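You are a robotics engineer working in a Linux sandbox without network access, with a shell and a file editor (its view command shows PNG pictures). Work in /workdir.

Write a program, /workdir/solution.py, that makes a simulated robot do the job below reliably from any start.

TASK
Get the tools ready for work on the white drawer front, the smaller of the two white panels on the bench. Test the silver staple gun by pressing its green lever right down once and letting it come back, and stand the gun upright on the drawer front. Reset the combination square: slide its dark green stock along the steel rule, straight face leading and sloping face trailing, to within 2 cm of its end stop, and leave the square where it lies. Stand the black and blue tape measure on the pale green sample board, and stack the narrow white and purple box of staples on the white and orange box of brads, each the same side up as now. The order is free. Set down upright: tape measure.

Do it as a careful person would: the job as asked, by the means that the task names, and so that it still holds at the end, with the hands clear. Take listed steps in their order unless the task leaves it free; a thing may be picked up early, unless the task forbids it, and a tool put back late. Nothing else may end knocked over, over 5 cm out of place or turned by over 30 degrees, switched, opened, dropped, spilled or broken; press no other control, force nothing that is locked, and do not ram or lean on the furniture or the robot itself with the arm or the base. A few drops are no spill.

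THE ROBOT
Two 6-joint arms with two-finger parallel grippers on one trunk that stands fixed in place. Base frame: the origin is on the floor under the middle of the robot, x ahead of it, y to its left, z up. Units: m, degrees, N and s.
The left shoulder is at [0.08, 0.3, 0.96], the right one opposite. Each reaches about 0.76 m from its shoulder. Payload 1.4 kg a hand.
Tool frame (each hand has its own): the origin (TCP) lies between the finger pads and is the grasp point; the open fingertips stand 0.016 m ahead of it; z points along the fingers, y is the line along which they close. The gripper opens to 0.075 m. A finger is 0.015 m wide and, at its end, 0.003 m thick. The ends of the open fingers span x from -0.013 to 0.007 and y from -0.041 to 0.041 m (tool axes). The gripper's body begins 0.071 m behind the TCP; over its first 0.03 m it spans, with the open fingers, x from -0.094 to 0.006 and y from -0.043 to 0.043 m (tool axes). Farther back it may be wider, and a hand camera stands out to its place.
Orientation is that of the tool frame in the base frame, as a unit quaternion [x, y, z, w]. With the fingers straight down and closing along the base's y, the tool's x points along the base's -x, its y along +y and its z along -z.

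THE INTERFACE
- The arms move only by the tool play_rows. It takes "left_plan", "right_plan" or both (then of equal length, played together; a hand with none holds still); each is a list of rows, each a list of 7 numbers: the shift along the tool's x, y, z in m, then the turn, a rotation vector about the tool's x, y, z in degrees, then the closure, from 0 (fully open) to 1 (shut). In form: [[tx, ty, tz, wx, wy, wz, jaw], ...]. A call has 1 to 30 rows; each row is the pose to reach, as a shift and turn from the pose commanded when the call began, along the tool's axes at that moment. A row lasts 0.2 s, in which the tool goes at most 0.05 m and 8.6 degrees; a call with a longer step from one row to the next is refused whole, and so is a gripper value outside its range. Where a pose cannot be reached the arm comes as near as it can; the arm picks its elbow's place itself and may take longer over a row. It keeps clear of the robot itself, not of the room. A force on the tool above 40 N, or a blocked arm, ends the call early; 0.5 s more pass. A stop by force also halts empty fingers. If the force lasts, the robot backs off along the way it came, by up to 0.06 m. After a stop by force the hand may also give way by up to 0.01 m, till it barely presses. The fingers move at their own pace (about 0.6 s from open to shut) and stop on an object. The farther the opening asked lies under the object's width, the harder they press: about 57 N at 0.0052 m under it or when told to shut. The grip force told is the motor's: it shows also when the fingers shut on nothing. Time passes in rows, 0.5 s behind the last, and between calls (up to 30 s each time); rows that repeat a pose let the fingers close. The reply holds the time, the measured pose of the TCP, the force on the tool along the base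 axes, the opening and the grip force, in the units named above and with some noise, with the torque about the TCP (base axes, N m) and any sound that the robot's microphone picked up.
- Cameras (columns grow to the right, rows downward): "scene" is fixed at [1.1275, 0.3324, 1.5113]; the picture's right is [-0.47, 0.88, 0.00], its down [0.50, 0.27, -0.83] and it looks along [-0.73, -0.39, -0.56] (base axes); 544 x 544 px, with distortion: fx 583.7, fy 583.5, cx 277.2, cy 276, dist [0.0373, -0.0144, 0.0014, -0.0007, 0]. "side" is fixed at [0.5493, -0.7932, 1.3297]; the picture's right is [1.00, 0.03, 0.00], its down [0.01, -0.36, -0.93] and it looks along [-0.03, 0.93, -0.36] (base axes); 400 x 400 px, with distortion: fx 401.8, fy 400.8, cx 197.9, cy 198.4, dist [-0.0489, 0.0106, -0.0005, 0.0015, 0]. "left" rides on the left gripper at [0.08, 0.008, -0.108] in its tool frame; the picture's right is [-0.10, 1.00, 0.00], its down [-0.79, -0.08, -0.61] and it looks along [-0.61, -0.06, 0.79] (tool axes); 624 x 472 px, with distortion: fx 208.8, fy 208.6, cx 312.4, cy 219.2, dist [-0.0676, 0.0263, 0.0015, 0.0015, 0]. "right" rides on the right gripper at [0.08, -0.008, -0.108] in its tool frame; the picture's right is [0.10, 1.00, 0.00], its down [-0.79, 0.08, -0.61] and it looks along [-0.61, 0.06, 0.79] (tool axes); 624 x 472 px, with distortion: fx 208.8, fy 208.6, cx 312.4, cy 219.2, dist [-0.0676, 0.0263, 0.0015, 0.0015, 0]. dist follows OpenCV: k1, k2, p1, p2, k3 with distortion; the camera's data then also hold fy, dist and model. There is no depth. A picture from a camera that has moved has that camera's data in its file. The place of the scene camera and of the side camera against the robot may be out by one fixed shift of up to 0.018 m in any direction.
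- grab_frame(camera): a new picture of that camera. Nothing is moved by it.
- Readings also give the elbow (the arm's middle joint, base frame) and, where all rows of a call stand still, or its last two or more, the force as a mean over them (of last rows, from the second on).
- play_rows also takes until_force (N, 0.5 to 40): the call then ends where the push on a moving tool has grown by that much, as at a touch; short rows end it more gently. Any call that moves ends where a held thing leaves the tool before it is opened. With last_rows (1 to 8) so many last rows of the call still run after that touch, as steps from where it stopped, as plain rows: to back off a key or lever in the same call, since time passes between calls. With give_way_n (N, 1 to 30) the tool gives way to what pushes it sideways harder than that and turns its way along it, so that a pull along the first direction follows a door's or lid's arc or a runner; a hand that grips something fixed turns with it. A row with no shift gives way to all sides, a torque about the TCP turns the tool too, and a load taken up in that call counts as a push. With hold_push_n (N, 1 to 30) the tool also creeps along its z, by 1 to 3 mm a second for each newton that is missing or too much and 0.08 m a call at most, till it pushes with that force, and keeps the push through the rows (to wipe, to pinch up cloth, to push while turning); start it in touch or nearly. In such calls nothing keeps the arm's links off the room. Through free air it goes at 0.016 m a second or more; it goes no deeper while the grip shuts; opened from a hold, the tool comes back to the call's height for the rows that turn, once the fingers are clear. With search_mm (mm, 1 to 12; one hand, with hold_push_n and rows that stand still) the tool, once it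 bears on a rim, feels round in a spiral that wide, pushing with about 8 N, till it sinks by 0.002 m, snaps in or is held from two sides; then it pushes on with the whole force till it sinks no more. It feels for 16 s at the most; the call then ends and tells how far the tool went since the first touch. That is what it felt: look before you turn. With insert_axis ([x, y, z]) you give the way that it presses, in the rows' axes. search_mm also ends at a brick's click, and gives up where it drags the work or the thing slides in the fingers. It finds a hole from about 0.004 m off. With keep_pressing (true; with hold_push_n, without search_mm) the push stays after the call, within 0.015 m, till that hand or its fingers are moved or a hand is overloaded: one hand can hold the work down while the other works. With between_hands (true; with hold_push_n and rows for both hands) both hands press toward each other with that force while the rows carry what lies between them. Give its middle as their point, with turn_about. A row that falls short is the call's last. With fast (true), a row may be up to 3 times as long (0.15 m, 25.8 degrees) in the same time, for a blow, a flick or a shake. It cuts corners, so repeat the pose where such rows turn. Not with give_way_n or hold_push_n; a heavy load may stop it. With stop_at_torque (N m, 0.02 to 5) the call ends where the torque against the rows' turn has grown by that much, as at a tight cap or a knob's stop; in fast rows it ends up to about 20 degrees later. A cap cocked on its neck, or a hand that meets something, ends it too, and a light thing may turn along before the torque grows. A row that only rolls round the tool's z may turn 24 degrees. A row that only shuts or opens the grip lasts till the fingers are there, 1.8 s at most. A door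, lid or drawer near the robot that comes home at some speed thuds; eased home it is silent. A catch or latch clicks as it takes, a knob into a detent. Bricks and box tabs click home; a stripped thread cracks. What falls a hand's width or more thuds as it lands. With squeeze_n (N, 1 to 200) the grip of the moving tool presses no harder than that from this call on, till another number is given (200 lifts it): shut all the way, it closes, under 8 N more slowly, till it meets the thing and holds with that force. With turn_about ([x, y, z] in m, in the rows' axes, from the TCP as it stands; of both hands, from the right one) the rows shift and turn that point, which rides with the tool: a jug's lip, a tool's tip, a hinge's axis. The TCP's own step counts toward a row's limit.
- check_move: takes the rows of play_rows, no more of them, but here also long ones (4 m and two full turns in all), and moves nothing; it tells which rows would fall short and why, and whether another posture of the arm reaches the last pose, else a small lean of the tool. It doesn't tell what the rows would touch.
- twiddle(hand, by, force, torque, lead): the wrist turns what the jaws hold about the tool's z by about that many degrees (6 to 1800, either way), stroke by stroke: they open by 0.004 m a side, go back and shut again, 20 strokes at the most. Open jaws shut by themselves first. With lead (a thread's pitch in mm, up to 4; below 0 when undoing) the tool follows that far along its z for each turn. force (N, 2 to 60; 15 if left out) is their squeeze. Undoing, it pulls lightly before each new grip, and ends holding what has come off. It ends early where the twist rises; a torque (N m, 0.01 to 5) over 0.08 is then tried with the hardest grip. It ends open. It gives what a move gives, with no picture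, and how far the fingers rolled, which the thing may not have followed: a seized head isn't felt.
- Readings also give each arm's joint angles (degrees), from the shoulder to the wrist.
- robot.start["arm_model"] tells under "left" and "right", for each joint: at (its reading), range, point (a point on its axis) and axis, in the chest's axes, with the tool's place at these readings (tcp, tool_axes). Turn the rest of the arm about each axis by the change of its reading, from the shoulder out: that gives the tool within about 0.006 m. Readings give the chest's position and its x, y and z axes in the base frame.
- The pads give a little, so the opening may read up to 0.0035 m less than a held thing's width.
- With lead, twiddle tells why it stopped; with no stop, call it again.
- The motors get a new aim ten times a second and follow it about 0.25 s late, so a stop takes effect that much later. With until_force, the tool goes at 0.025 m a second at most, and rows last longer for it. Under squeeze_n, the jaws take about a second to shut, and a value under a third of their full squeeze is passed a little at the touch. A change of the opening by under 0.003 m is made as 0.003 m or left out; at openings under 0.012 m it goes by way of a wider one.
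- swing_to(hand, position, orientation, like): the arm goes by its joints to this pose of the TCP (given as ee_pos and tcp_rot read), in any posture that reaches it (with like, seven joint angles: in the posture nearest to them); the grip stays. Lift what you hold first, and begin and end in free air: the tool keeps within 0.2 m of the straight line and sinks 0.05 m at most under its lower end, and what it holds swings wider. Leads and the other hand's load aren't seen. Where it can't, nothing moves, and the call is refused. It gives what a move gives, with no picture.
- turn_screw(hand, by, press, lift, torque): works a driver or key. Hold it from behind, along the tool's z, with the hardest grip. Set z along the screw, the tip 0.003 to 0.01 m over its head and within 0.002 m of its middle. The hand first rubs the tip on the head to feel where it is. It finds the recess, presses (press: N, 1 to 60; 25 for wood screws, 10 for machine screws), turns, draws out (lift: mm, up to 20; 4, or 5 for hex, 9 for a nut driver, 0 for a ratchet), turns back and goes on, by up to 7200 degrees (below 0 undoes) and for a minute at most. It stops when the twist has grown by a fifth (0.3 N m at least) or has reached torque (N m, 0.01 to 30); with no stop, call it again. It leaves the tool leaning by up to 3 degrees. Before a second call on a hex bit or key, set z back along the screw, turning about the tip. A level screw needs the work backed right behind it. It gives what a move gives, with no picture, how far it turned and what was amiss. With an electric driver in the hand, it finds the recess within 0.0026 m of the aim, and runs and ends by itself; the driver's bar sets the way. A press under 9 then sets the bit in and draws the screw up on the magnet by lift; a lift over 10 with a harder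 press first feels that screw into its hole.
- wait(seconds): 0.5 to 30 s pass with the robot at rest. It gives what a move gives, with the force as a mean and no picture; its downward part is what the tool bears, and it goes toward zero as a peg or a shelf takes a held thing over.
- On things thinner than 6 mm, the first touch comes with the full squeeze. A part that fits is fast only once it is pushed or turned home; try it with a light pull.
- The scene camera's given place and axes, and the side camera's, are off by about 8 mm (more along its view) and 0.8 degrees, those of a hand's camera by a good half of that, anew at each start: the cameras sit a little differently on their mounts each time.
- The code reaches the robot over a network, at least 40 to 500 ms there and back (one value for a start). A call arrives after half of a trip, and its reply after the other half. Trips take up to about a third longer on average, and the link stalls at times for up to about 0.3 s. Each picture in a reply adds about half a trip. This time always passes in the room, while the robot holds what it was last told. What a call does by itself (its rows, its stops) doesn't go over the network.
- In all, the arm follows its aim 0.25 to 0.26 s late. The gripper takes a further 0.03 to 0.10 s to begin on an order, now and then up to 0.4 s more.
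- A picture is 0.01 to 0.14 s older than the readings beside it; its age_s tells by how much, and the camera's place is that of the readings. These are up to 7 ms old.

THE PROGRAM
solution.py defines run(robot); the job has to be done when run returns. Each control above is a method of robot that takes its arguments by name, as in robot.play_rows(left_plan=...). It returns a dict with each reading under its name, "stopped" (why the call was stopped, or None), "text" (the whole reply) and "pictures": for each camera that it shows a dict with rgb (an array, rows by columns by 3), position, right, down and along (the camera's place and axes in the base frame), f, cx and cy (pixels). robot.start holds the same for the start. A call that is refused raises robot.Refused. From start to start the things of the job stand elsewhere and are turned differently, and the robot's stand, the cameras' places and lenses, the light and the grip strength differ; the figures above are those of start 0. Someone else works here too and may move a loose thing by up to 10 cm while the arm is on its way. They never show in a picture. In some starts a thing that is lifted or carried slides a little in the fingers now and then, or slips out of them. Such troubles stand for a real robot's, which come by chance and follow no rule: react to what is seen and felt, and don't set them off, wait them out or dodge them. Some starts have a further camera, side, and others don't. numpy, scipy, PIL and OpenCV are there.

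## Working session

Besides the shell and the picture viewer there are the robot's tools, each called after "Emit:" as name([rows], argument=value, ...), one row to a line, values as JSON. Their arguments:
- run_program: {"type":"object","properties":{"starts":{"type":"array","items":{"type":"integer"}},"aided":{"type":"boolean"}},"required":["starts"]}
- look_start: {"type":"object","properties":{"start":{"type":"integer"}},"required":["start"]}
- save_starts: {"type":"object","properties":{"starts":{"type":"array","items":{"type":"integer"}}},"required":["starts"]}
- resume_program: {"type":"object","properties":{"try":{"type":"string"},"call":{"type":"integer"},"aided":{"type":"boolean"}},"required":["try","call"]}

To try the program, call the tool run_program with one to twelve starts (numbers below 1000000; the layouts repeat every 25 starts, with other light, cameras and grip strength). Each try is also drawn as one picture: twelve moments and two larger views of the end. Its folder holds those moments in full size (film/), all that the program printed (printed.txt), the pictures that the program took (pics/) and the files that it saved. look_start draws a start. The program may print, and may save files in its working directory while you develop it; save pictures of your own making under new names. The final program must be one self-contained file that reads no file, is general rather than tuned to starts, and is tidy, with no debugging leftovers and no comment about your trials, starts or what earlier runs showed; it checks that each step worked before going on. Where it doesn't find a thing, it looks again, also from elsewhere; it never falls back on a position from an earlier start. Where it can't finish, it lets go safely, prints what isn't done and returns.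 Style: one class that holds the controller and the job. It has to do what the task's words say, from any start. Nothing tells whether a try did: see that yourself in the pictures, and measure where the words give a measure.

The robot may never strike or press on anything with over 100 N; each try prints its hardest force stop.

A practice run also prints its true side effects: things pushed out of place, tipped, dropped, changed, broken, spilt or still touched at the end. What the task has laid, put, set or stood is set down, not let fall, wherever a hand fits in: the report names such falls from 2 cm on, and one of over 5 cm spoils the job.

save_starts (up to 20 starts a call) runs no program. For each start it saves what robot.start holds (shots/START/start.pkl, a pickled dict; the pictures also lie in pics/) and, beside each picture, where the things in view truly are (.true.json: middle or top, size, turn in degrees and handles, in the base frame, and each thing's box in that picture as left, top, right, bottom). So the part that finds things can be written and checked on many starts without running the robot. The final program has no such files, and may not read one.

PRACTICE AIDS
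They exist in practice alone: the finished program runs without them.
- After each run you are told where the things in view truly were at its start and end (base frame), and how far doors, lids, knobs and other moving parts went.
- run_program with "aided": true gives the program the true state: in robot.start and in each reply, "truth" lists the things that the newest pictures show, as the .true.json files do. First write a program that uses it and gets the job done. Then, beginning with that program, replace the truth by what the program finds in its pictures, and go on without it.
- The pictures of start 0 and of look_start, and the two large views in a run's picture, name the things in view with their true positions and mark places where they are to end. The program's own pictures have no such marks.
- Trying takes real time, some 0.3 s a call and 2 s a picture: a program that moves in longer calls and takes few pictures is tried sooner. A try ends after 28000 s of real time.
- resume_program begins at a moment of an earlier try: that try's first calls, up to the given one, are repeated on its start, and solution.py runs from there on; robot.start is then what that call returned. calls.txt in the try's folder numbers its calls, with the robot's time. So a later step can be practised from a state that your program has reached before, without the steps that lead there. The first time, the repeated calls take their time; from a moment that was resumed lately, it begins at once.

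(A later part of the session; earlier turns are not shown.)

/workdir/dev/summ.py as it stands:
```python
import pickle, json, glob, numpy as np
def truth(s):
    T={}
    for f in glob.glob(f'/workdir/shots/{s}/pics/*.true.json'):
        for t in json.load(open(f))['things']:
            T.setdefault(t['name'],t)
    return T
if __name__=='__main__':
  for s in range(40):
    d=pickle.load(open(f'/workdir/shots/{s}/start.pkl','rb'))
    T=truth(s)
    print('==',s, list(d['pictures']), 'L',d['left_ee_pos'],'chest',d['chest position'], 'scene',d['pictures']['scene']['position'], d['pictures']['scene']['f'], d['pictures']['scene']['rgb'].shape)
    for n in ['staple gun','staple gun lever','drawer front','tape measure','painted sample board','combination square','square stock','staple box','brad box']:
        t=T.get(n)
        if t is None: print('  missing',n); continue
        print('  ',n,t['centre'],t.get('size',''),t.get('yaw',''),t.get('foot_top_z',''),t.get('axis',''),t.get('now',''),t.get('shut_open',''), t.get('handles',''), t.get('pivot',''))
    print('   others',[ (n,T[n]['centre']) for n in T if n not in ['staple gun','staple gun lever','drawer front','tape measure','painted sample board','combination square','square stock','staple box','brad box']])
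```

View /workdir/view/m0.jpg

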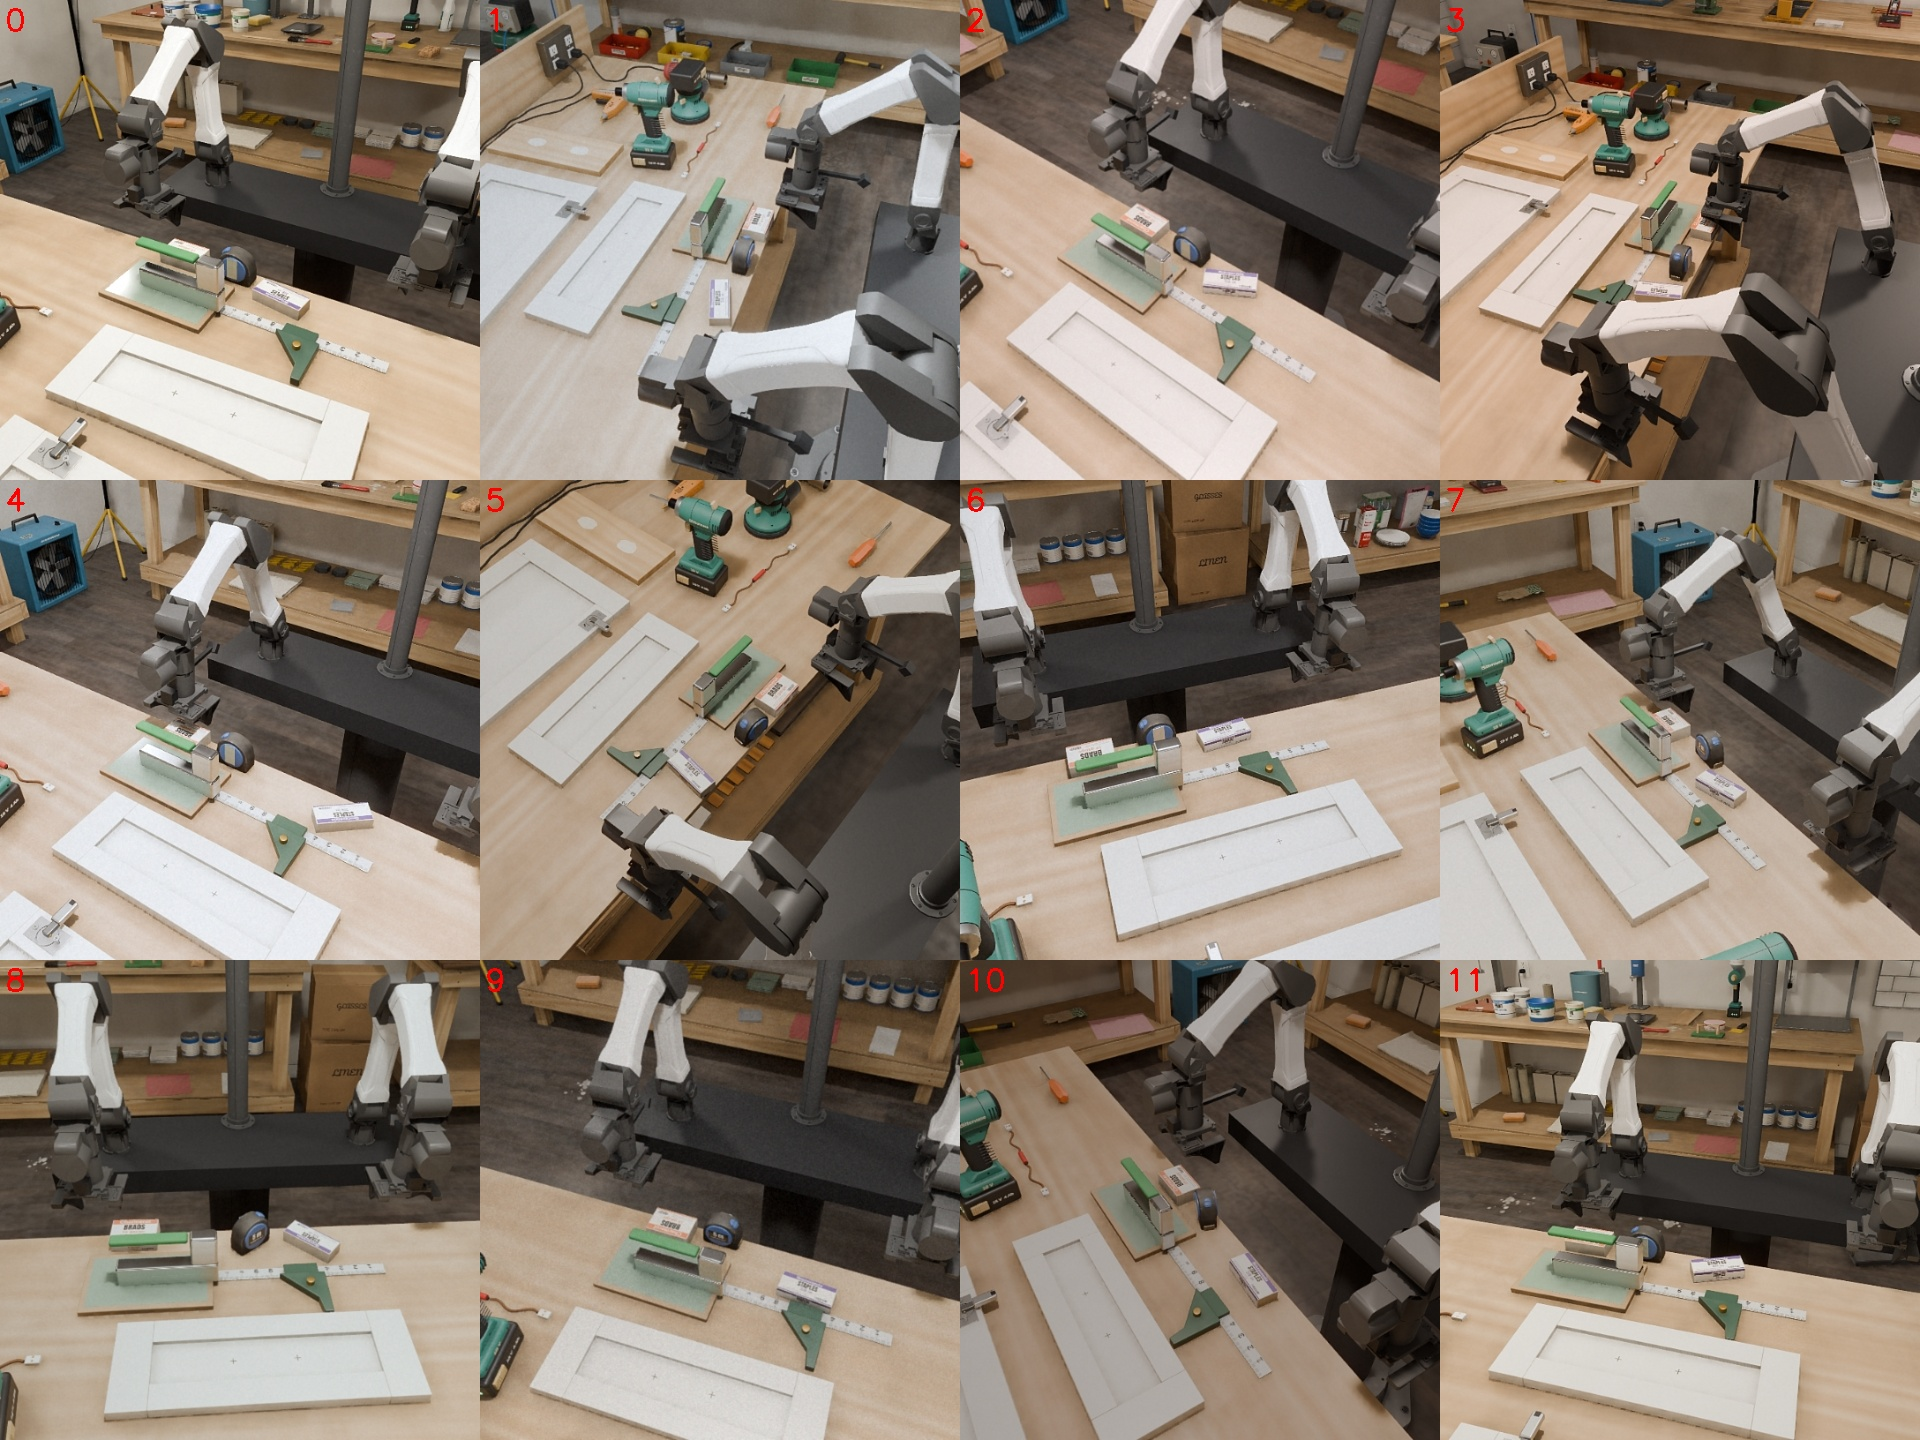

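View /workdir/view/m12.jpg

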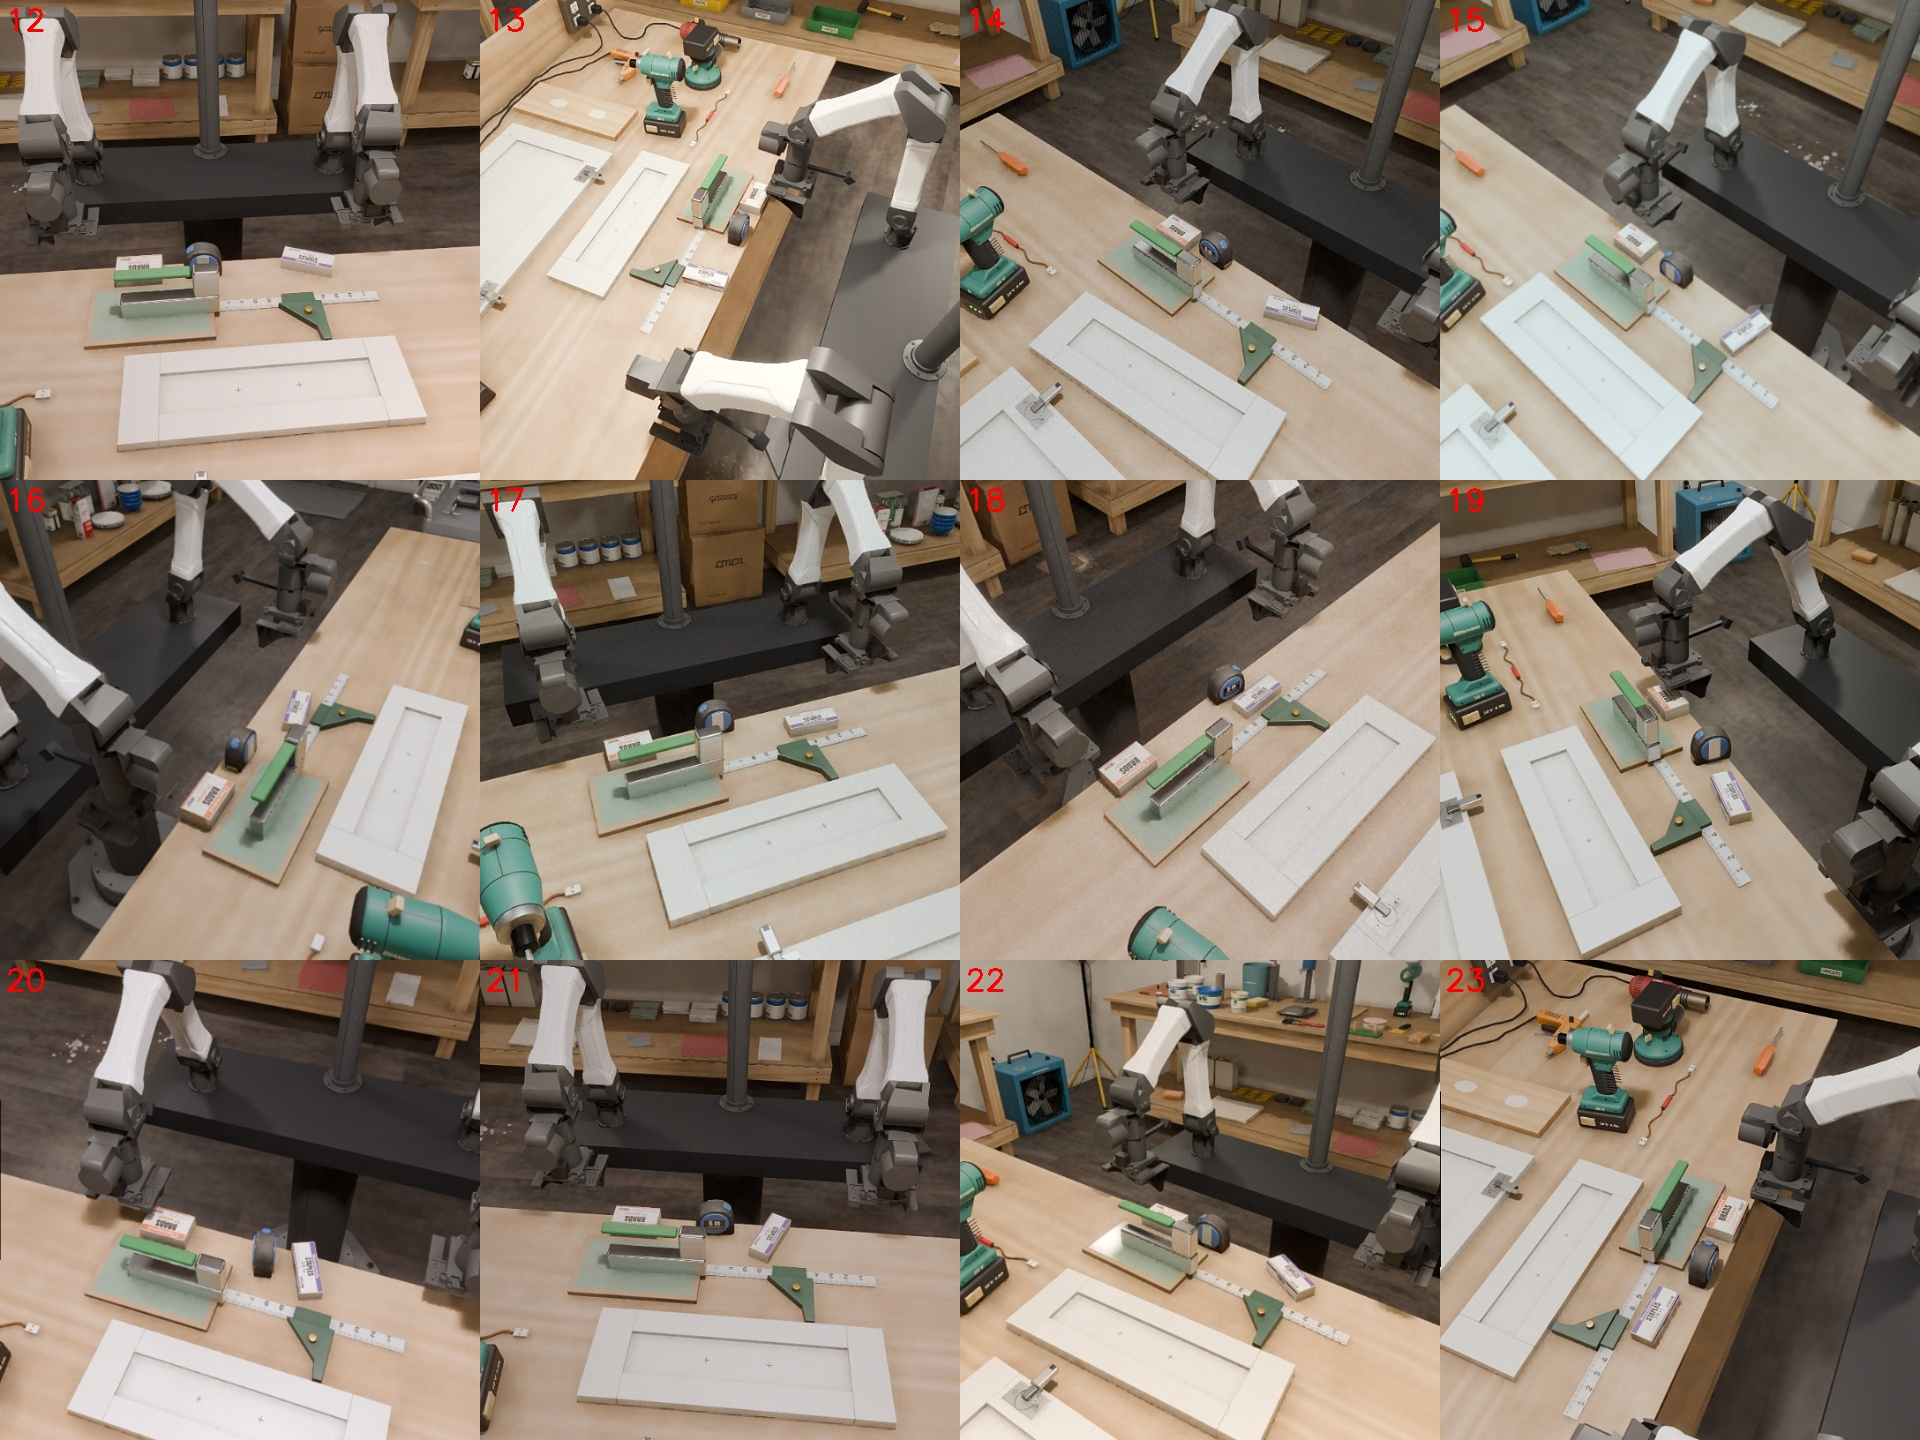

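```bash
cd /workdir; cat > dev/s2.py <<'E'
from summ import *
for s in range(40):
    d=pickle.load(open(f'/workdir/shots/{s}/start.pkl','rb'))
    T=truth(s)
    g=np.array(T['staple gun']['centre'][:2])
    def f(n):
        t=T[n]; c=np.array(t['centre'][:2])-g
        return '%6.3f %6.3f %4d'%(c[0],c[1],t.get('yaw',0))
    print('%2d'%s,len(d['pictures']),'Lx %.2f'%d['left_ee_pos'][0],'gun',g,int(T['staple gun']['yaw']),'|df',f('drawer front'),'|tape',f('tape measure'),'|st',f('staple box'),'|br',f('brad box'),'|sq',f('combination square'),T['square stock']['now'],'|bd',f('painted sample board'), T['brad box']['foot_top_z'][0])
E
cd dev; python3 s2.py
```

```text
 0 4 Lx 0.31 gun [ 0.53 -0.1 ] -90 |df  0.189  0.162  -86 |tape -0.100  0.060  -90 |st -0.072  0.166  -98 |br -0.100 -0.060  -90 |sq -0.010  0.230  -90 0.08 |bd  0.000 -0.035  -90 0.88
 1 4 Lx 0.31 gun [ 0.53 -0.15] -90 |df  0.187  0.112   88 |tape -0.100  0.060  -90 |st -0.089  0.185  -71 |br -0.100 -0.060  -90 |sq -0.010  0.230  -90 0.08 |bd  0.000 -0.035  -90 0.88
 2 4 Lx 0.31 gun [ 0.53 -0.15] -90 |df  0.170  0.150  -90 |tape -0.100  0.060  -90 |st -0.082  0.164  119 |br -0.100 -0.060  -90 |sq -0.010  0.230  -90 0.08 |bd  0.000 -0.035  -90 0.88
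 3 4 Lx 0.40 gun [ 0.58 -0.2 ] -90 |df  0.170  0.150  -90 |tape -0.095  0.104   92 |st -0.083  0.200   14 |br -0.100 -0.060  -90 |sq -0.010  0.230  -90 0.08 |bd  0.000 -0.035  -90 0.88
 4 4 Lx 0.40 gun [ 0.58 -0.2 ] -90 |df  0.170  0.150  -90 |tape -0.100  0.060  -90 |st -0.074  0.300  -52 |br -0.100 -0.060  -90 |sq -0.010  0.230  -90 0.08 |bd  0.000 -0.035  -90 0.88
 5 4 Lx 0.31 gun [ 0.53 -0.1 ] -90 |df  0.188  0.160   93 |tape -0.111  0.045   82 |st -0.079  0.201  172 |br -0.100 -0.060  -90 |sq -0.010  0.230  -90 0.08 |bd  0.000 -0.035  -90 0.88
 6 4 Lx 0.30 gun [ 0.53 -0.15] -90 |df  0.170  0.150  -90 |tape -0.113  0.066  -84 |st -0.086  0.194   95 |br -0.100 -0.060  -90 |sq -0.010  0.230  -90 0.08 |bd  0.000 -0.035  -90 0.88
 7 4 Lx 0.40 gun [ 0.58 -0.15] -90 |df  0.168  0.138   91 |tape -0.114  0.075   85 |st -0.068  0.179  105 |br -0.100 -0.060  -90 |sq -0.010  0.230  -90 0.08 |bd  0.000 -0.035  -90 0.88
 8 4 Lx 0.31 gun [ 0.53 -0.15] -90 |df  0.170  0.150  -90 |tape -0.087  0.146  127 |st -0.076  0.259 -132 |br -0.110 -0.068   88 |sq -0.010  0.230  -90 0.08 |bd  0.000 -0.035  -90 0.88
 9 4 Lx 0.31 gun [ 0.53 -0.1 ] -90 |df  0.186  0.082   92 |tape -0.115  0.040   89 |st -0.047  0.223   86 |br -0.100 -0.060  -90 |sq -0.010  0.230  -90 0.08 |bd  0.000 -0.035  -90 0.88
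10 4 Lx 0.31 gun [ 0.53 -0.15] -90 |df  0.170  0.150  -90 |tape -0.106  0.039   71 |st -0.092  0.224   86 |br -0.100 -0.060  -90 |sq -0.010  0.230  -90 0.08 |bd  0.000 -0.035  -90 0.88
11 4 Lx 0.31 gun [ 0.53 -0.2 ] -90 |df  0.170  0.150  -90 |tape -0.100  0.060  -90 |st -0.084  0.208  113 |br -0.100 -0.060  -90 |sq -0.010  0.230  -90 0.08 |bd  0.000 -0.035  -90 0.88
12 4 Lx 0.30 gun [ 0.53 -0.1 ] -90 |df  0.170  0.150  -90 |tape -0.100  0.060  -90 |st -0.100  0.265 -111 |br -0.100 -0.060  -90 |sq -0.010  0.230  -90 0.08 |bd  0.000 -0.035  -90 0.88
13 4 Lx 0.31 gun [ 0.53 -0.2 ] -90 |df  0.184  0.122   90 |tape -0.100  0.060  -90 |st -0.079  0.211 -174 |br -0.100 -0.060  -90 |sq -0.010  0.230  -90 0.08 |bd  0.000 -0.035  -90 0.88
14 4 Lx 0.31 gun [ 0.53 -0.15] -90 |df  0.187  0.142  -83 |tape -0.107  0.040   85 |st -0.088  0.246  -68 |br -0.100 -0.060  -90 |sq -0.010  0.230  -90 0.08 |bd  0.000 -0.035  -90 0.88
15 4 Lx 0.31 gun [ 0.53 -0.2 ] -90 |df  0.165  0.070   89 |tape -0.100  0.060  -90 |st -0.084  0.256  169 |br -0.100 -0.060  -90 |sq -0.010  0.230  -90 0.08 |bd  0.000 -0.035  -90 0.88
16 4 Lx 0.31 gun [ 0.53 -0.15] -90 |df  0.170  0.150  -90 |tape -0.100  0.060  -90 |st -0.053  0.213  101 |br -0.100 -0.060  -90 |sq -0.010  0.230  -90 0.08 |bd  0.000 -0.035  -90 0.88
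17 4 Lx 0.31 gun [ 0.53 -0.15] -90 |df  0.170  0.150  -90 |tape -0.113  0.109  -91 |st -0.059  0.289  -94 |br -0.100 -0.060  -90 |sq -0.010  0.230  -90 0.08 |bd  0.000 -0.035  -90 0.88
18 4 Lx 0.31 gun [ 0.53 -0.15] -90 |df  0.170  0.150  -90 |tape -0.109  0.195   81 |st -0.054  0.226  -91 |br -0.100 -0.060  -90 |sq -0.010  0.230  -90 0.08 |bd  0.000 -0.035  -90 0.88
19 4 Lx 0.40 gun [ 0.58 -0.2 ] -90 |df  0.170  0.150  -90 |tape -0.102  0.115   -9 |st -0.076  0.228   79 |br -0.100 -0.060  -90 |sq -0.010  0.230  -90 0.08 |bd  0.000 -0.035  -90 0.88
20 4 Lx 0.40 gun [ 0.58 -0.15] -90 |df  0.170  0.150  -90 |tape -0.094  0.123 -168 |st -0.091  0.200   22 |br -0.100 -0.060  -90 |sq -0.010  0.230  -90 0.08 |bd  0.000 -0.035  -90 0.88
21 4 Lx 0.31 gun [ 0.53 -0.1 ] -90 |df  0.170  0.150  -90 |tape -0.109  0.089   97 |st -0.087  0.194  -24 |br -0.100 -0.060  -90 |sq -0.010  0.230  -90 0.08 |bd  0.000 -0.035  -90 0.88
22 4 Lx 0.31 gun [ 0.53 -0.1 ] -90 |df  0.185  0.113  -86 |tape -0.100  0.060  -90 |st -0.086  0.241   60 |br -0.100 -0.060  -90 |sq -0.010  0.230  -90 0.08 |bd  0.000 -0.035  -90 0.88
23 4 Lx 0.31 gun [ 0.53 -0.15] -90 |df  0.168  0.138   89 |tape -0.100  0.060  -90 |st -0.061  0.179  -93 |br -0.100 -0.060  -90 |sq -0.010  0.230  -90 0.08 |bd  0.000 -0.035  -90 0.88
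24 4 Lx 0.31 gun [ 0.53 -0.2 ] -90 |df  0.170  0.150  -90 |tape -0.101  0.069 -101 |st -0.076  0.199 -133 |br -0.100 -0.060  -90 |sq -0.010  0.230  -90 0.08 |bd  0.000 -0.035  -90 0.88
25 4 Lx 0.31 gun [ 0.53 -0.1 ] -90 |df  0.189  0.162  -86 |tape -0.100  0.060  -90 |st -0.072  0.166  -98 |br -0.100 -0.060  -90 |sq -0.010  0.230  -90 0.08 |bd  0.000 -0.035  -90 0.88
26 4 Lx 0.31 gun [ 0.53 -0.15] -90 |df  0.187  0.112   88 |tape -0.100  0.060  -90 |st -0.089  0.185  -71 |br -0.100 -0.060  -90 |sq -0.010  0.230  -90 0.08 |bd  0.000 -0.035  -90 0.88
27 4 Lx 0.31 gun [ 0.53 -0.15] -90 |df  0.170  0.150  -90 |tape -0.100  0.060  -90 |st -0.082  0.164  119 |br -0.100 -0.060  -90 |sq -0.010  0.230  -90 0.08 |bd  0.000 -0.035  -90 0.88
28 4 Lx 0.40 gun [ 0.58 -0.2 ] -90 |df  0.170  0.150  -90 |tape -0.095  0.104   92 |st -0.083  0.200   14 |br -0.100 -0.060  -90 |sq -0.010  0.230  -90 0.08 |bd  0.000 -0.035  -90 0.88
29 4 Lx 0.40 gun [ 0.58 -0.2 ] -90 |df  0.170  0.150  -90 |tape -0.100  0.060  -90 |st -0.074  0.300  -52 |br -0.100 -0.060  -90 |sq -0.010  0.230  -90 0.08 |bd  0.000 -0.035  -90 0.88
30 4 Lx 0.30 gun [ 0.53 -0.1 ] -90 |df  0.188  0.160   93 |tape -0.111  0.045   82 |st -0.079  0.201  172 |br -0.100 -0.060  -90 |sq -0.010  0.230  -90 0.08 |bd  0.000 -0.035  -90 0.88
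31 4 Lx 0.30 gun [ 0.53 -0.15] -90 |df  0.170  0.150  -90 |tape -0.113  0.066  -84 |st -0.086  0.194   95 |br -0.100 -0.060  -90 |sq -0.010  0.230  -90 0.08 |bd  0.000 -0.035  -90 0.88
32 4 Lx 0.40 gun [ 0.58 -0.15] -90 |df  0.168  0.138   91 |tape -0.114  0.075   85 |st -0.068  0.179  105 |br -0.100 -0.060  -90 |sq -0.010  0.230  -90 0.08 |bd  0.000 -0.035  -90 0.88
33 4 Lx 0.31 gun [ 0.53 -0.15] -90 |df  0.170  0.150  -90 |tape -0.087  0.146  127 |st -0.076  0.259 -132 |br -0.110 -0.068   88 |sq -0.010  0.230  -90 0.08 |bd  0.000 -0.035  -90 0.88
34 4 Lx 0.31 gun [ 0.53 -0.1 ] -90 |df  0.186  0.082   92 |tape -0.115  0.040   89 |st -0.047  0.223   86 |br -0.100 -0.060  -90 |sq -0.010  0.230  -90 0.08 |bd  0.000 -0.035  -90 0.88
35 4 Lx 0.31 gun [ 0.53 -0.15] -90 |df  0.170  0.150  -90 |tape -0.106  0.039   71 |st -0.092  0.224   86 |br -0.100 -0.060  -90 |sq -0.010  0.230  -90 0.08 |bd  0.000 -0.035  -90 0.88
36 4 Lx 0.31 gun [ 0.53 -0.2 ] -90 |df  0.170  0.150  -90 |tape -0.100  0.060  -90 |st -0.084  0.208  113 |br -0.100 -0.060  -90 |sq -0.010  0.230  -90 0.08 |bd  0.000 -0.035  -90 0.88
37 4 Lx 0.31 gun [ 0.53 -0.1 ] -90 |df  0.170  0.150  -90 |tape -0.100  0.060  -90 |st -0.100  0.265 -111 |br -0.100 -0.060  -90 |sq -0.010  0.230  -90 0.08 |bd  0.000 -0.035  -90 0.88
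38 4 Lx 0.31 gun [ 0.53 -0.2 ] -90 |df  0.184  0.122   90 |tape -0.100  0.060  -90 |st -0.079  0.211 -174 |br -0.100 -0.060  -90 |sq -0.010  0.230  -90 0.08 |bd  0.000 -0.035  -90 0.88
39 4 Lx 0.31 gun [ 0.53 -0.15] -90 |df  0.187  0.142  -83 |tape -0.107  0.040   85 |st -0.088  0.246  -68 |br -0.100 -0.060  -90 |sq -0.010  0.230  -90 0.08 |bd  0.000 -0.035  -90 0.88
```

```bash
cd /workdir; python3 -c "
import cv2, numpy as np, json
ims=[]
for s in [6,8,10,20,21,23]:
    im=cv2.imread(f'shots/{s}/pics/000_scene.png')
    T=json.load(open(f'shots/{s}/pics/000_scene.true.json'))['things']
    b=np.array([t['box'] for t in T if t['name'] in ('staple gun','painted sample board','combination square','square stock','brad box','staple box','tape measure','staple gun lever')])
    cx=(b[:,0].min()+b[:,2].max())//2; cy=(b[:,1].min()+b[:,3].max())//2
    c=cv2.getRectSubPix(im,(380,260),(float(cx),float(cy)))
    ims.append(cv2.resize(c,None,fx=2.5,fy=2.5,interpolation=cv2.INTER_CUBIC))
cv2.imwrite('view/z.jpg',np.vstack([np.hstack(ims[i:i+2]) for i in range(0,6,2)]))
"
```

```text
(no output)
```

View /workdir/view/z.jpg

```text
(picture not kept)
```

```bash
cd /workdir; cat > dev/kin0.py <<'E'
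import pickle, numpy as np
from scipy.spatial.transform import Rotation as Ro
np.set_printoptions(precision=4,suppress=True,linewidth=150)
def fk(m,q):
    R=np.eye(3);p=np.zeros(3);pts=[];ax=[]
    for a,pt,d in zip(m['axis'],m['point'],np.radians(np.array(q)-m['at'])):
        a=np.array(a);pt=np.array(pt)
        pts.append(R@pt+p);ax.append(R@a)
        if not a.any(): continue
        r=Ro.from_rotvec(a/np.linalg.norm(a)*d).as_matrix()
        p=R@(pt-r@pt)+p;R=R@r
    return R@m['tcp']+p,R@np.array(m['tool_axes']).T,np.array(pts),np.array(ax)
for s in [0,3,11]:
  d=pickle.load(open(f'/workdir/shots/{s}/start.pkl','rb'))
  for h in ['left','right']:
    m=d['arm_model'][h]
    p,R,pts,ax=fk(m,[0,0,0,90,0,90,0])
    print(s,h,m['at'],p);print(R.T.ravel());print(np.hstack([pts,ax]))
    print(Ro.from_quat(d[h+'_tcp_rot']).as_matrix().T.ravel(),np.ravel(m['tool_axes']))
E
python3 dev/kin0.py; python3 -c "import torch" ; python3 -c "import numba"; which gcc g++ cc; pip list 2>/dev/null | head -40
```

```text
0 left [0.3, 7.96, 0.0, 118.35, 53.82, 89.93, -0.2] [0.5653 0.3    0.28  ]
[-0.     -0.0001 -1.     -0.0001  1.     -0.0001  1.      0.     -0.    ]
[[ 0.06    0.3    -0.0409  0.      0.     -1.    ]
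 [ 0.08    0.3     0.     -0.      1.      0.    ]
 [ 0.08    0.3     0.      0.      0.      0.    ]
 [ 0.08    0.3     0.264  -0.      1.     -0.    ]
 [ 0.325   0.3     0.324  -0.      1.     -0.    ]
 [ 0.399   0.3     0.3635  0.      0.      1.    ]
 [ 0.4343  0.3     0.324  -1.     -0.      0.    ]]
[-1.     0.008  0.002  0.008  1.    -0.002 -0.002 -0.002 -1.   ] [-1.      0.0086  0.0023  0.0086  1.     -0.0012 -0.0023 -0.0012 -1.    ]
0 right [-0.28, 7.93, 0.0, 118.36, 53.62, 89.58, -0.25] [ 0.5654 -0.3     0.28  ]
[-0.0001  0.0001 -1.      0.      1.      0.0001  1.     -0.     -0.0001]
[[ 0.06   -0.3    -0.0409  0.      0.      1.    ]
 [ 0.08   -0.3     0.     -0.0001  1.      0.    ]
 [ 0.08   -0.3     0.      0.      0.      0.    ]
 [ 0.08   -0.2999  0.264  -0.0001  1.     -0.    ]
 [ 0.325  -0.3     0.324  -0.0001  1.      0.    ]
 [ 0.399  -0.3     0.3635 -0.0002 -0.     -1.    ]
 [ 0.4343 -0.2999  0.324   1.     -0.     -0.0001]]
[-1.     0.    -0.002 -0.     1.     0.008  0.002  0.008 -1.   ] [-1.      0.0005 -0.0015  0.0005  1.      0.0072  0.0015  0.0072 -1.    ]
3 left [0.35, 26.72, 0.0, 93.01, 60.07, 90.56, -0.28] [0.5653 0.3    0.28  ]
[ 0.0001 -0.0001 -1.     -0.      1.     -0.0001  1.      0.0001  0.    ]
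[[ 0.06    0.3    -0.0409  0.      0.     -1.    ]
 [ 0.08    0.3     0.     -0.      1.      0.    ]
 [ 0.08    0.3     0.      0.      0.      0.    ]
 [ 0.08    0.2999  0.264  -0.      1.      0.    ]
 [ 0.325   0.2999  0.324  -0.      1.     -0.    ]
 [ 0.3989  0.3     0.3635 -0.0001 -0.      1.    ]
 [ 0.4343  0.3     0.324  -1.     -0.0001 -0.    ]]
[-0.9999  0.01   -0.0039  0.01    0.9999  0.01    0.004   0.01   -0.9999] [-0.9999  0.0109 -0.0035  0.0109  0.9999  0.0098  0.0036  0.0098 -0.9999]
3 right [-0.27, 26.66, 0.0, 93.26, 59.97, 89.69, -0.21] [ 0.5653 -0.2999  0.28  ]
[-0.     -0.     -1.     -0.0001  1.     -0.      1.      0.0001 -0.    ]
[[ 0.06   -0.3    -0.0409  0.      0.      1.    ]
 [ 0.08   -0.3     0.     -0.      1.      0.    ]
 [ 0.08   -0.3     0.      0.      0.      0.    ]
 [ 0.0801 -0.2999  0.264  -0.      1.      0.    ]
 [ 0.325  -0.3     0.324  -0.      1.      0.    ]
 [ 0.399  -0.3     0.3635 -0.     -0.     -1.    ]
 [ 0.4343 -0.3     0.3239  1.      0.0001 -0.    ]]
[-1.     0.002 -0.002  0.002  1.     0.006  0.002  0.006 -1.   ] [-1.      0.001  -0.0019  0.001   1.      0.0055  0.0019  0.0055 -1.    ]
11 left [-0.3, 7.65, 0.0, 117.83, 54.59, 90.28, -0.27] [0.5653 0.3    0.28  ]
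[ 0. -0. -1.  0.  1. -0.  1. -0.  0.]
[[ 0.06    0.3    -0.0409  0.      0.     -1.    ]
 [ 0.08    0.3     0.      0.      1.      0.    ]
 [ 0.08    0.3     0.      0.      0.      0.    ]
 [ 0.08    0.3     0.2639  0.      1.      0.    ]
 [ 0.325   0.3     0.324   0.      1.      0.    ]
 [ 0.3989  0.3     0.3635 -0.0001  0.      1.    ]
 [ 0.4343  0.3     0.3241 -1.      0.     -0.    ]]
[-1.    -0.     0.002  0.     1.     0.006 -0.002  0.006 -1.   ] [-1.     -0.0005  0.0012 -0.0005  1.      0.0049 -0.0012  0.0049 -1.    ]
11 right [0.31, 7.93, 0.0, 118.44, 53.83, 89.74, -0.21] [ 0.5654 -0.3     0.28  ]
[-0.0001 -0.     -1.     -0.      1.      0.      1.     -0.     -0.0001]
[[ 0.06   -0.3    -0.0409  0.      0.      1.    ]
 [ 0.08   -0.3     0.     -0.0001  1.      0.    ]
 [ 0.08   -0.3     0.      0.      0.      0.    ]
 [ 0.08   -0.3     0.264  -0.0001  1.      0.    ]
 [ 0.325  -0.3     0.324  -0.0001  1.      0.    ]
 [ 0.3991 -0.3     0.3635 -0.0001 -0.     -1.    ]
 [ 0.4343 -0.3     0.324   1.     -0.     -0.0001]]
[-1.    -0.008  0.004 -0.008  1.     0.006 -0.004  0.006 -1.   ] [-1.     -0.0092  0.0036 -0.0091  0.9999  0.0045 -0.0036  0.0044 -1.    ]Traceback (most recent call last):
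  File "<string>", line 1, in <module>
    import torch
ModuleNotFoundError: No module named 'torch'
Traceback (most recent call last):
  File "<string>", line 1, in <module>
    import numba
ModuleNotFoundError: No module named 'numba'
which: no gcc in (/usr/local/sbin:/usr/local/bin:/usr/sbin:/usr/bin:/sbin:/bin)
which: no g++ in (/usr/local/sbin:/usr/local/bin:/usr/sbin:/usr/bin:/sbin:/bin)
which: no cc in (/usr/local/sbin:/usr/local/bin:/usr/sbin:/usr/bin:/sbin:/bin)
```

```bash
cd /workdir; python3 -c "
import pickle,numpy as np
from scipy.spatial.transform import Rotation as Ro
np.set_printoptions(precision=4,suppress=True,linewidth=170)
for s in range(0,30):
    d=pickle.load(open(f'shots/{s}/start.pkl','rb'))
    o=[]
    for c in ['left','right']:
        p=d['pictures'][c]; R=Ro.from_quat(d[c+'_tcp_rot']).as_matrix()
        o.append((R.T@(p['position']-d[c+'_ee_pos']),R.T@p['along'],p['f'],p['cx'],p['cy'],p['dist'][:2],p['rgb'].shape))
    print(s,*o[0],'|',*o[1][2:5], d['pictures']['side']['position'])
"; python3 -c "
import cv2, numpy as np
ims=[]
for s in range(12):
    im=cv2.imread(f'/workdir/shots/{s}/pics/000_right.png'); im=cv2.resize(im,(480,363)); cv2.putText(im,str(s%40),(5,30),0,1,(0,0,255),2); ims.append(im)
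cv2.imwrite(f'/workdir/view/h.jpg',np.vstack([np.hstack(ims[i:i+4]) for i in range(0,12,4)]))
"
```

```text
0 [ 0.0797  0.0066 -0.1071] [-0.6084 -0.0599  0.7913] 208.8 312.4 219.2 [-0.0676  0.0263] (472, 624, 3) | 208.8 312.4 219.2 [ 0.5493 -0.7932  1.3297]
1 [ 0.0805  0.0088 -0.1074] [-0.6088 -0.0614  0.791 ] 208.8 312.4 219.2 [-0.0676  0.0263] (472, 624, 3) | 208.8 312.4 219.2 [ 0.5749 -0.8209  1.3703]
2 [ 0.0804  0.0069 -0.1076] [-0.6085 -0.061   0.7912] 208.8 312.4 219.2 [-0.0676  0.0263] (472, 624, 3) | 208.8 312.4 219.2 [ 0.5509 -1.1091  1.5089]
3 [ 0.0807  0.0073 -0.1073] [-0.6093 -0.0599  0.7907] 208.8 312.4 219.2 [-0.0676  0.0263] (472, 624, 3) | 208.8 312.4 219.2 [1.3073 0.1128 1.4152]
4 [ 0.08    0.0067 -0.1071] [-0.6091 -0.0593  0.7909] 208.8 312.4 219.2 [-0.0676  0.0263] (472, 624, 3) | 208.8 312.4 219.2 [ 1.2457 -0.3389  1.4303]
5 [ 0.0797  0.0065 -0.1075] [-0.6103 -0.0595  0.79  ] 208.8 312.4 219.2 [-0.0676  0.0263] (472, 624, 3) | 208.8 312.4 219.2 [ 1.1806 -0.8456  1.538 ]
6 [ 0.0788  0.0073 -0.1073] [-0.6086 -0.0617  0.791 ] 208.8 312.4 219.2 [-0.0676  0.0263] (472, 624, 3) | 208.8 312.4 219.2 [ 0.7177 -1.0862  1.5102]
7 [ 0.0798  0.0067 -0.1076] [-0.6092 -0.0589  0.7907] 208.8 312.4 219.2 [-0.0676  0.0263] (472, 624, 3) | 208.8 312.4 219.2 [1.273  0.2503 1.4057]
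8 [ 0.079   0.007  -0.1075] [-0.6093 -0.0603  0.7908] 208.8 312.4 219.2 [-0.0676  0.0263] (472, 624, 3) | 208.8 312.4 219.2 [ 1.4748 -0.5802  1.3763]
9 [ 0.0789  0.0086 -0.1076] [-0.609  -0.0611  0.7908] 208.8 312.4 219.2 [-0.0676  0.0263] (472, 624, 3) | 208.8 312.4 219.2 [ 0.9636 -0.6607  1.3682]
10 [ 0.0788  0.0087 -0.107 ] [-0.6111 -0.0585  0.7894] 208.8 312.4 219.2 [-0.0676  0.0263] (472, 624, 3) | 208.8 312.4 219.2 [ 0.6475 -0.7838  1.3327]
11 [ 0.0805  0.0074 -0.1069] [-0.6099 -0.0596  0.7902] 208.8 312.4 219.2 [-0.0676  0.0263] (472, 624, 3) | 208.8 312.4 219.2 [1.3451 0.7007 1.5137]
12 [ 0.0805  0.0088 -0.1073] [-0.6091 -0.0595  0.791 ] 208.8 312.4 219.2 [-0.0676  0.0263] (472, 624, 3) | 208.8 312.4 219.2 [ 0.7713 -0.7469  1.2882]
13 [ 0.0807  0.0071 -0.1075] [-0.6094 -0.0608  0.7905] 208.8 312.4 219.2 [-0.0676  0.0263] (472, 624, 3) | 208.8 312.4 219.2 [ 1.1442 -0.9773  1.4864]
14 [ 0.0801  0.0085 -0.1071] [-0.6086 -0.0602  0.7911] 208.8 312.4 219.2 [-0.0676  0.0263] (472, 624, 3) | 208.8 312.4 219.2 [ 0.6186 -0.8224  1.3133]
15 [ 0.0788  0.0076 -0.1075] [-0.6085 -0.0611  0.7912] 208.8 312.4 219.2 [-0.0676  0.0263] (472, 624, 3) | 208.8 312.4 219.2 [ 0.6705 -0.8629  1.3658]
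16 [ 0.079   0.009  -0.1072] [-0.6081 -0.0626  0.7914] 208.8 312.4 219.2 [-0.0676  0.0263] (472, 624, 3) | 208.8 312.4 219.2 [1.2668 0.2454 1.2293]
17 [ 0.0786  0.0089 -0.107 ] [-0.6108 -0.0597  0.7896] 208.8 312.4 219.2 [-0.0676  0.0263] (472, 624, 3) | 208.8 312.4 219.2 [1.934  0.5122 1.4715]
18 [ 0.081   0.0082 -0.1072] [-0.6087 -0.0601  0.7911] 208.8 312.4 219.2 [-0.0676  0.0263] (472, 624, 3) | 208.8 312.4 219.2 [0.732  0.7721 1.3048]
19 [ 0.0803  0.0072 -0.1075] [-0.6092 -0.0597  0.7908] 208.8 312.4 219.2 [-0.0676  0.0263] (472, 624, 3) | 208.8 312.4 219.2 [1.6949 0.1326 1.3441]
20 [ 0.0807  0.0087 -0.1073] [-0.6099 -0.0606  0.7902] 208.8 312.4 219.2 [-0.0676  0.0263] (472, 624, 3) | 208.8 312.4 219.2 [ 1.6783 -0.1718  1.3375]
21 [ 0.0794  0.0089 -0.1074] [-0.6084 -0.0605  0.7913] 208.8 312.4 219.2 [-0.0676  0.0263] (472, 624, 3) | 208.8 312.4 219.2 [ 0.7738 -0.7118  1.3712]
22 [ 0.0792  0.0083 -0.1076] [-0.6092 -0.0584  0.7908] 208.8 312.4 219.2 [-0.0676  0.0263] (472, 624, 3) | 208.8 312.4 219.2 [ 1.0266 -0.5726  1.413 ]
23 [ 0.0794  0.0067 -0.1071] [-0.6086 -0.0602  0.7912] 208.8 312.4 219.2 [-0.0676  0.0263] (472, 624, 3) | 208.8 312.4 219.2 [ 1.4427 -0.5277  1.5665]
24 [ 0.0809  0.0073 -0.1075] [-0.6097 -0.0588  0.7904] 208.8 312.4 219.2 [-0.0676  0.0263] (472, 624, 3) | 208.8 312.4 219.2 [ 0.7502 -0.8     1.3141]
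25 [ 0.08    0.0084 -0.1071] [-0.6101 -0.0597  0.7901] 208.8 312.4 219.2 [-0.0676  0.0263] (472, 624, 3) | 208.8 312.4 219.2 [ 0.6806 -0.7841  1.2867]
26 [ 0.0801  0.0073 -0.1073] [-0.6089 -0.0611  0.791 ] 208.8 312.4 219.2 [-0.0676  0.0263] (472, 624, 3) | 208.8 312.4 219.2 [ 1.1352 -0.5021  1.3925]
27 [ 0.0799  0.0086 -0.1074] [-0.6096 -0.0596  0.7905] 208.8 312.4 219.2 [-0.0676  0.0263] (472, 624, 3) | 208.8 312.4 219.2 [ 1.1812 -0.358   1.3744]
28 [ 0.0802  0.0089 -0.1074] [-0.6086 -0.0576  0.7914] 208.8 312.4 219.2 [-0.0676  0.0263] (472, 624, 3) | 208.8 312.4 219.2 [ 1.3535 -0.1867  1.2413]
29 [ 0.0796  0.009  -0.1071] [-0.6092 -0.0613  0.7907] 208.8 312.4 219.2 [-0.0676  0.0263] (472, 624, 3) | 208.8 312.4 219.2 [ 1.2498 -0.3801  1.3775]
```

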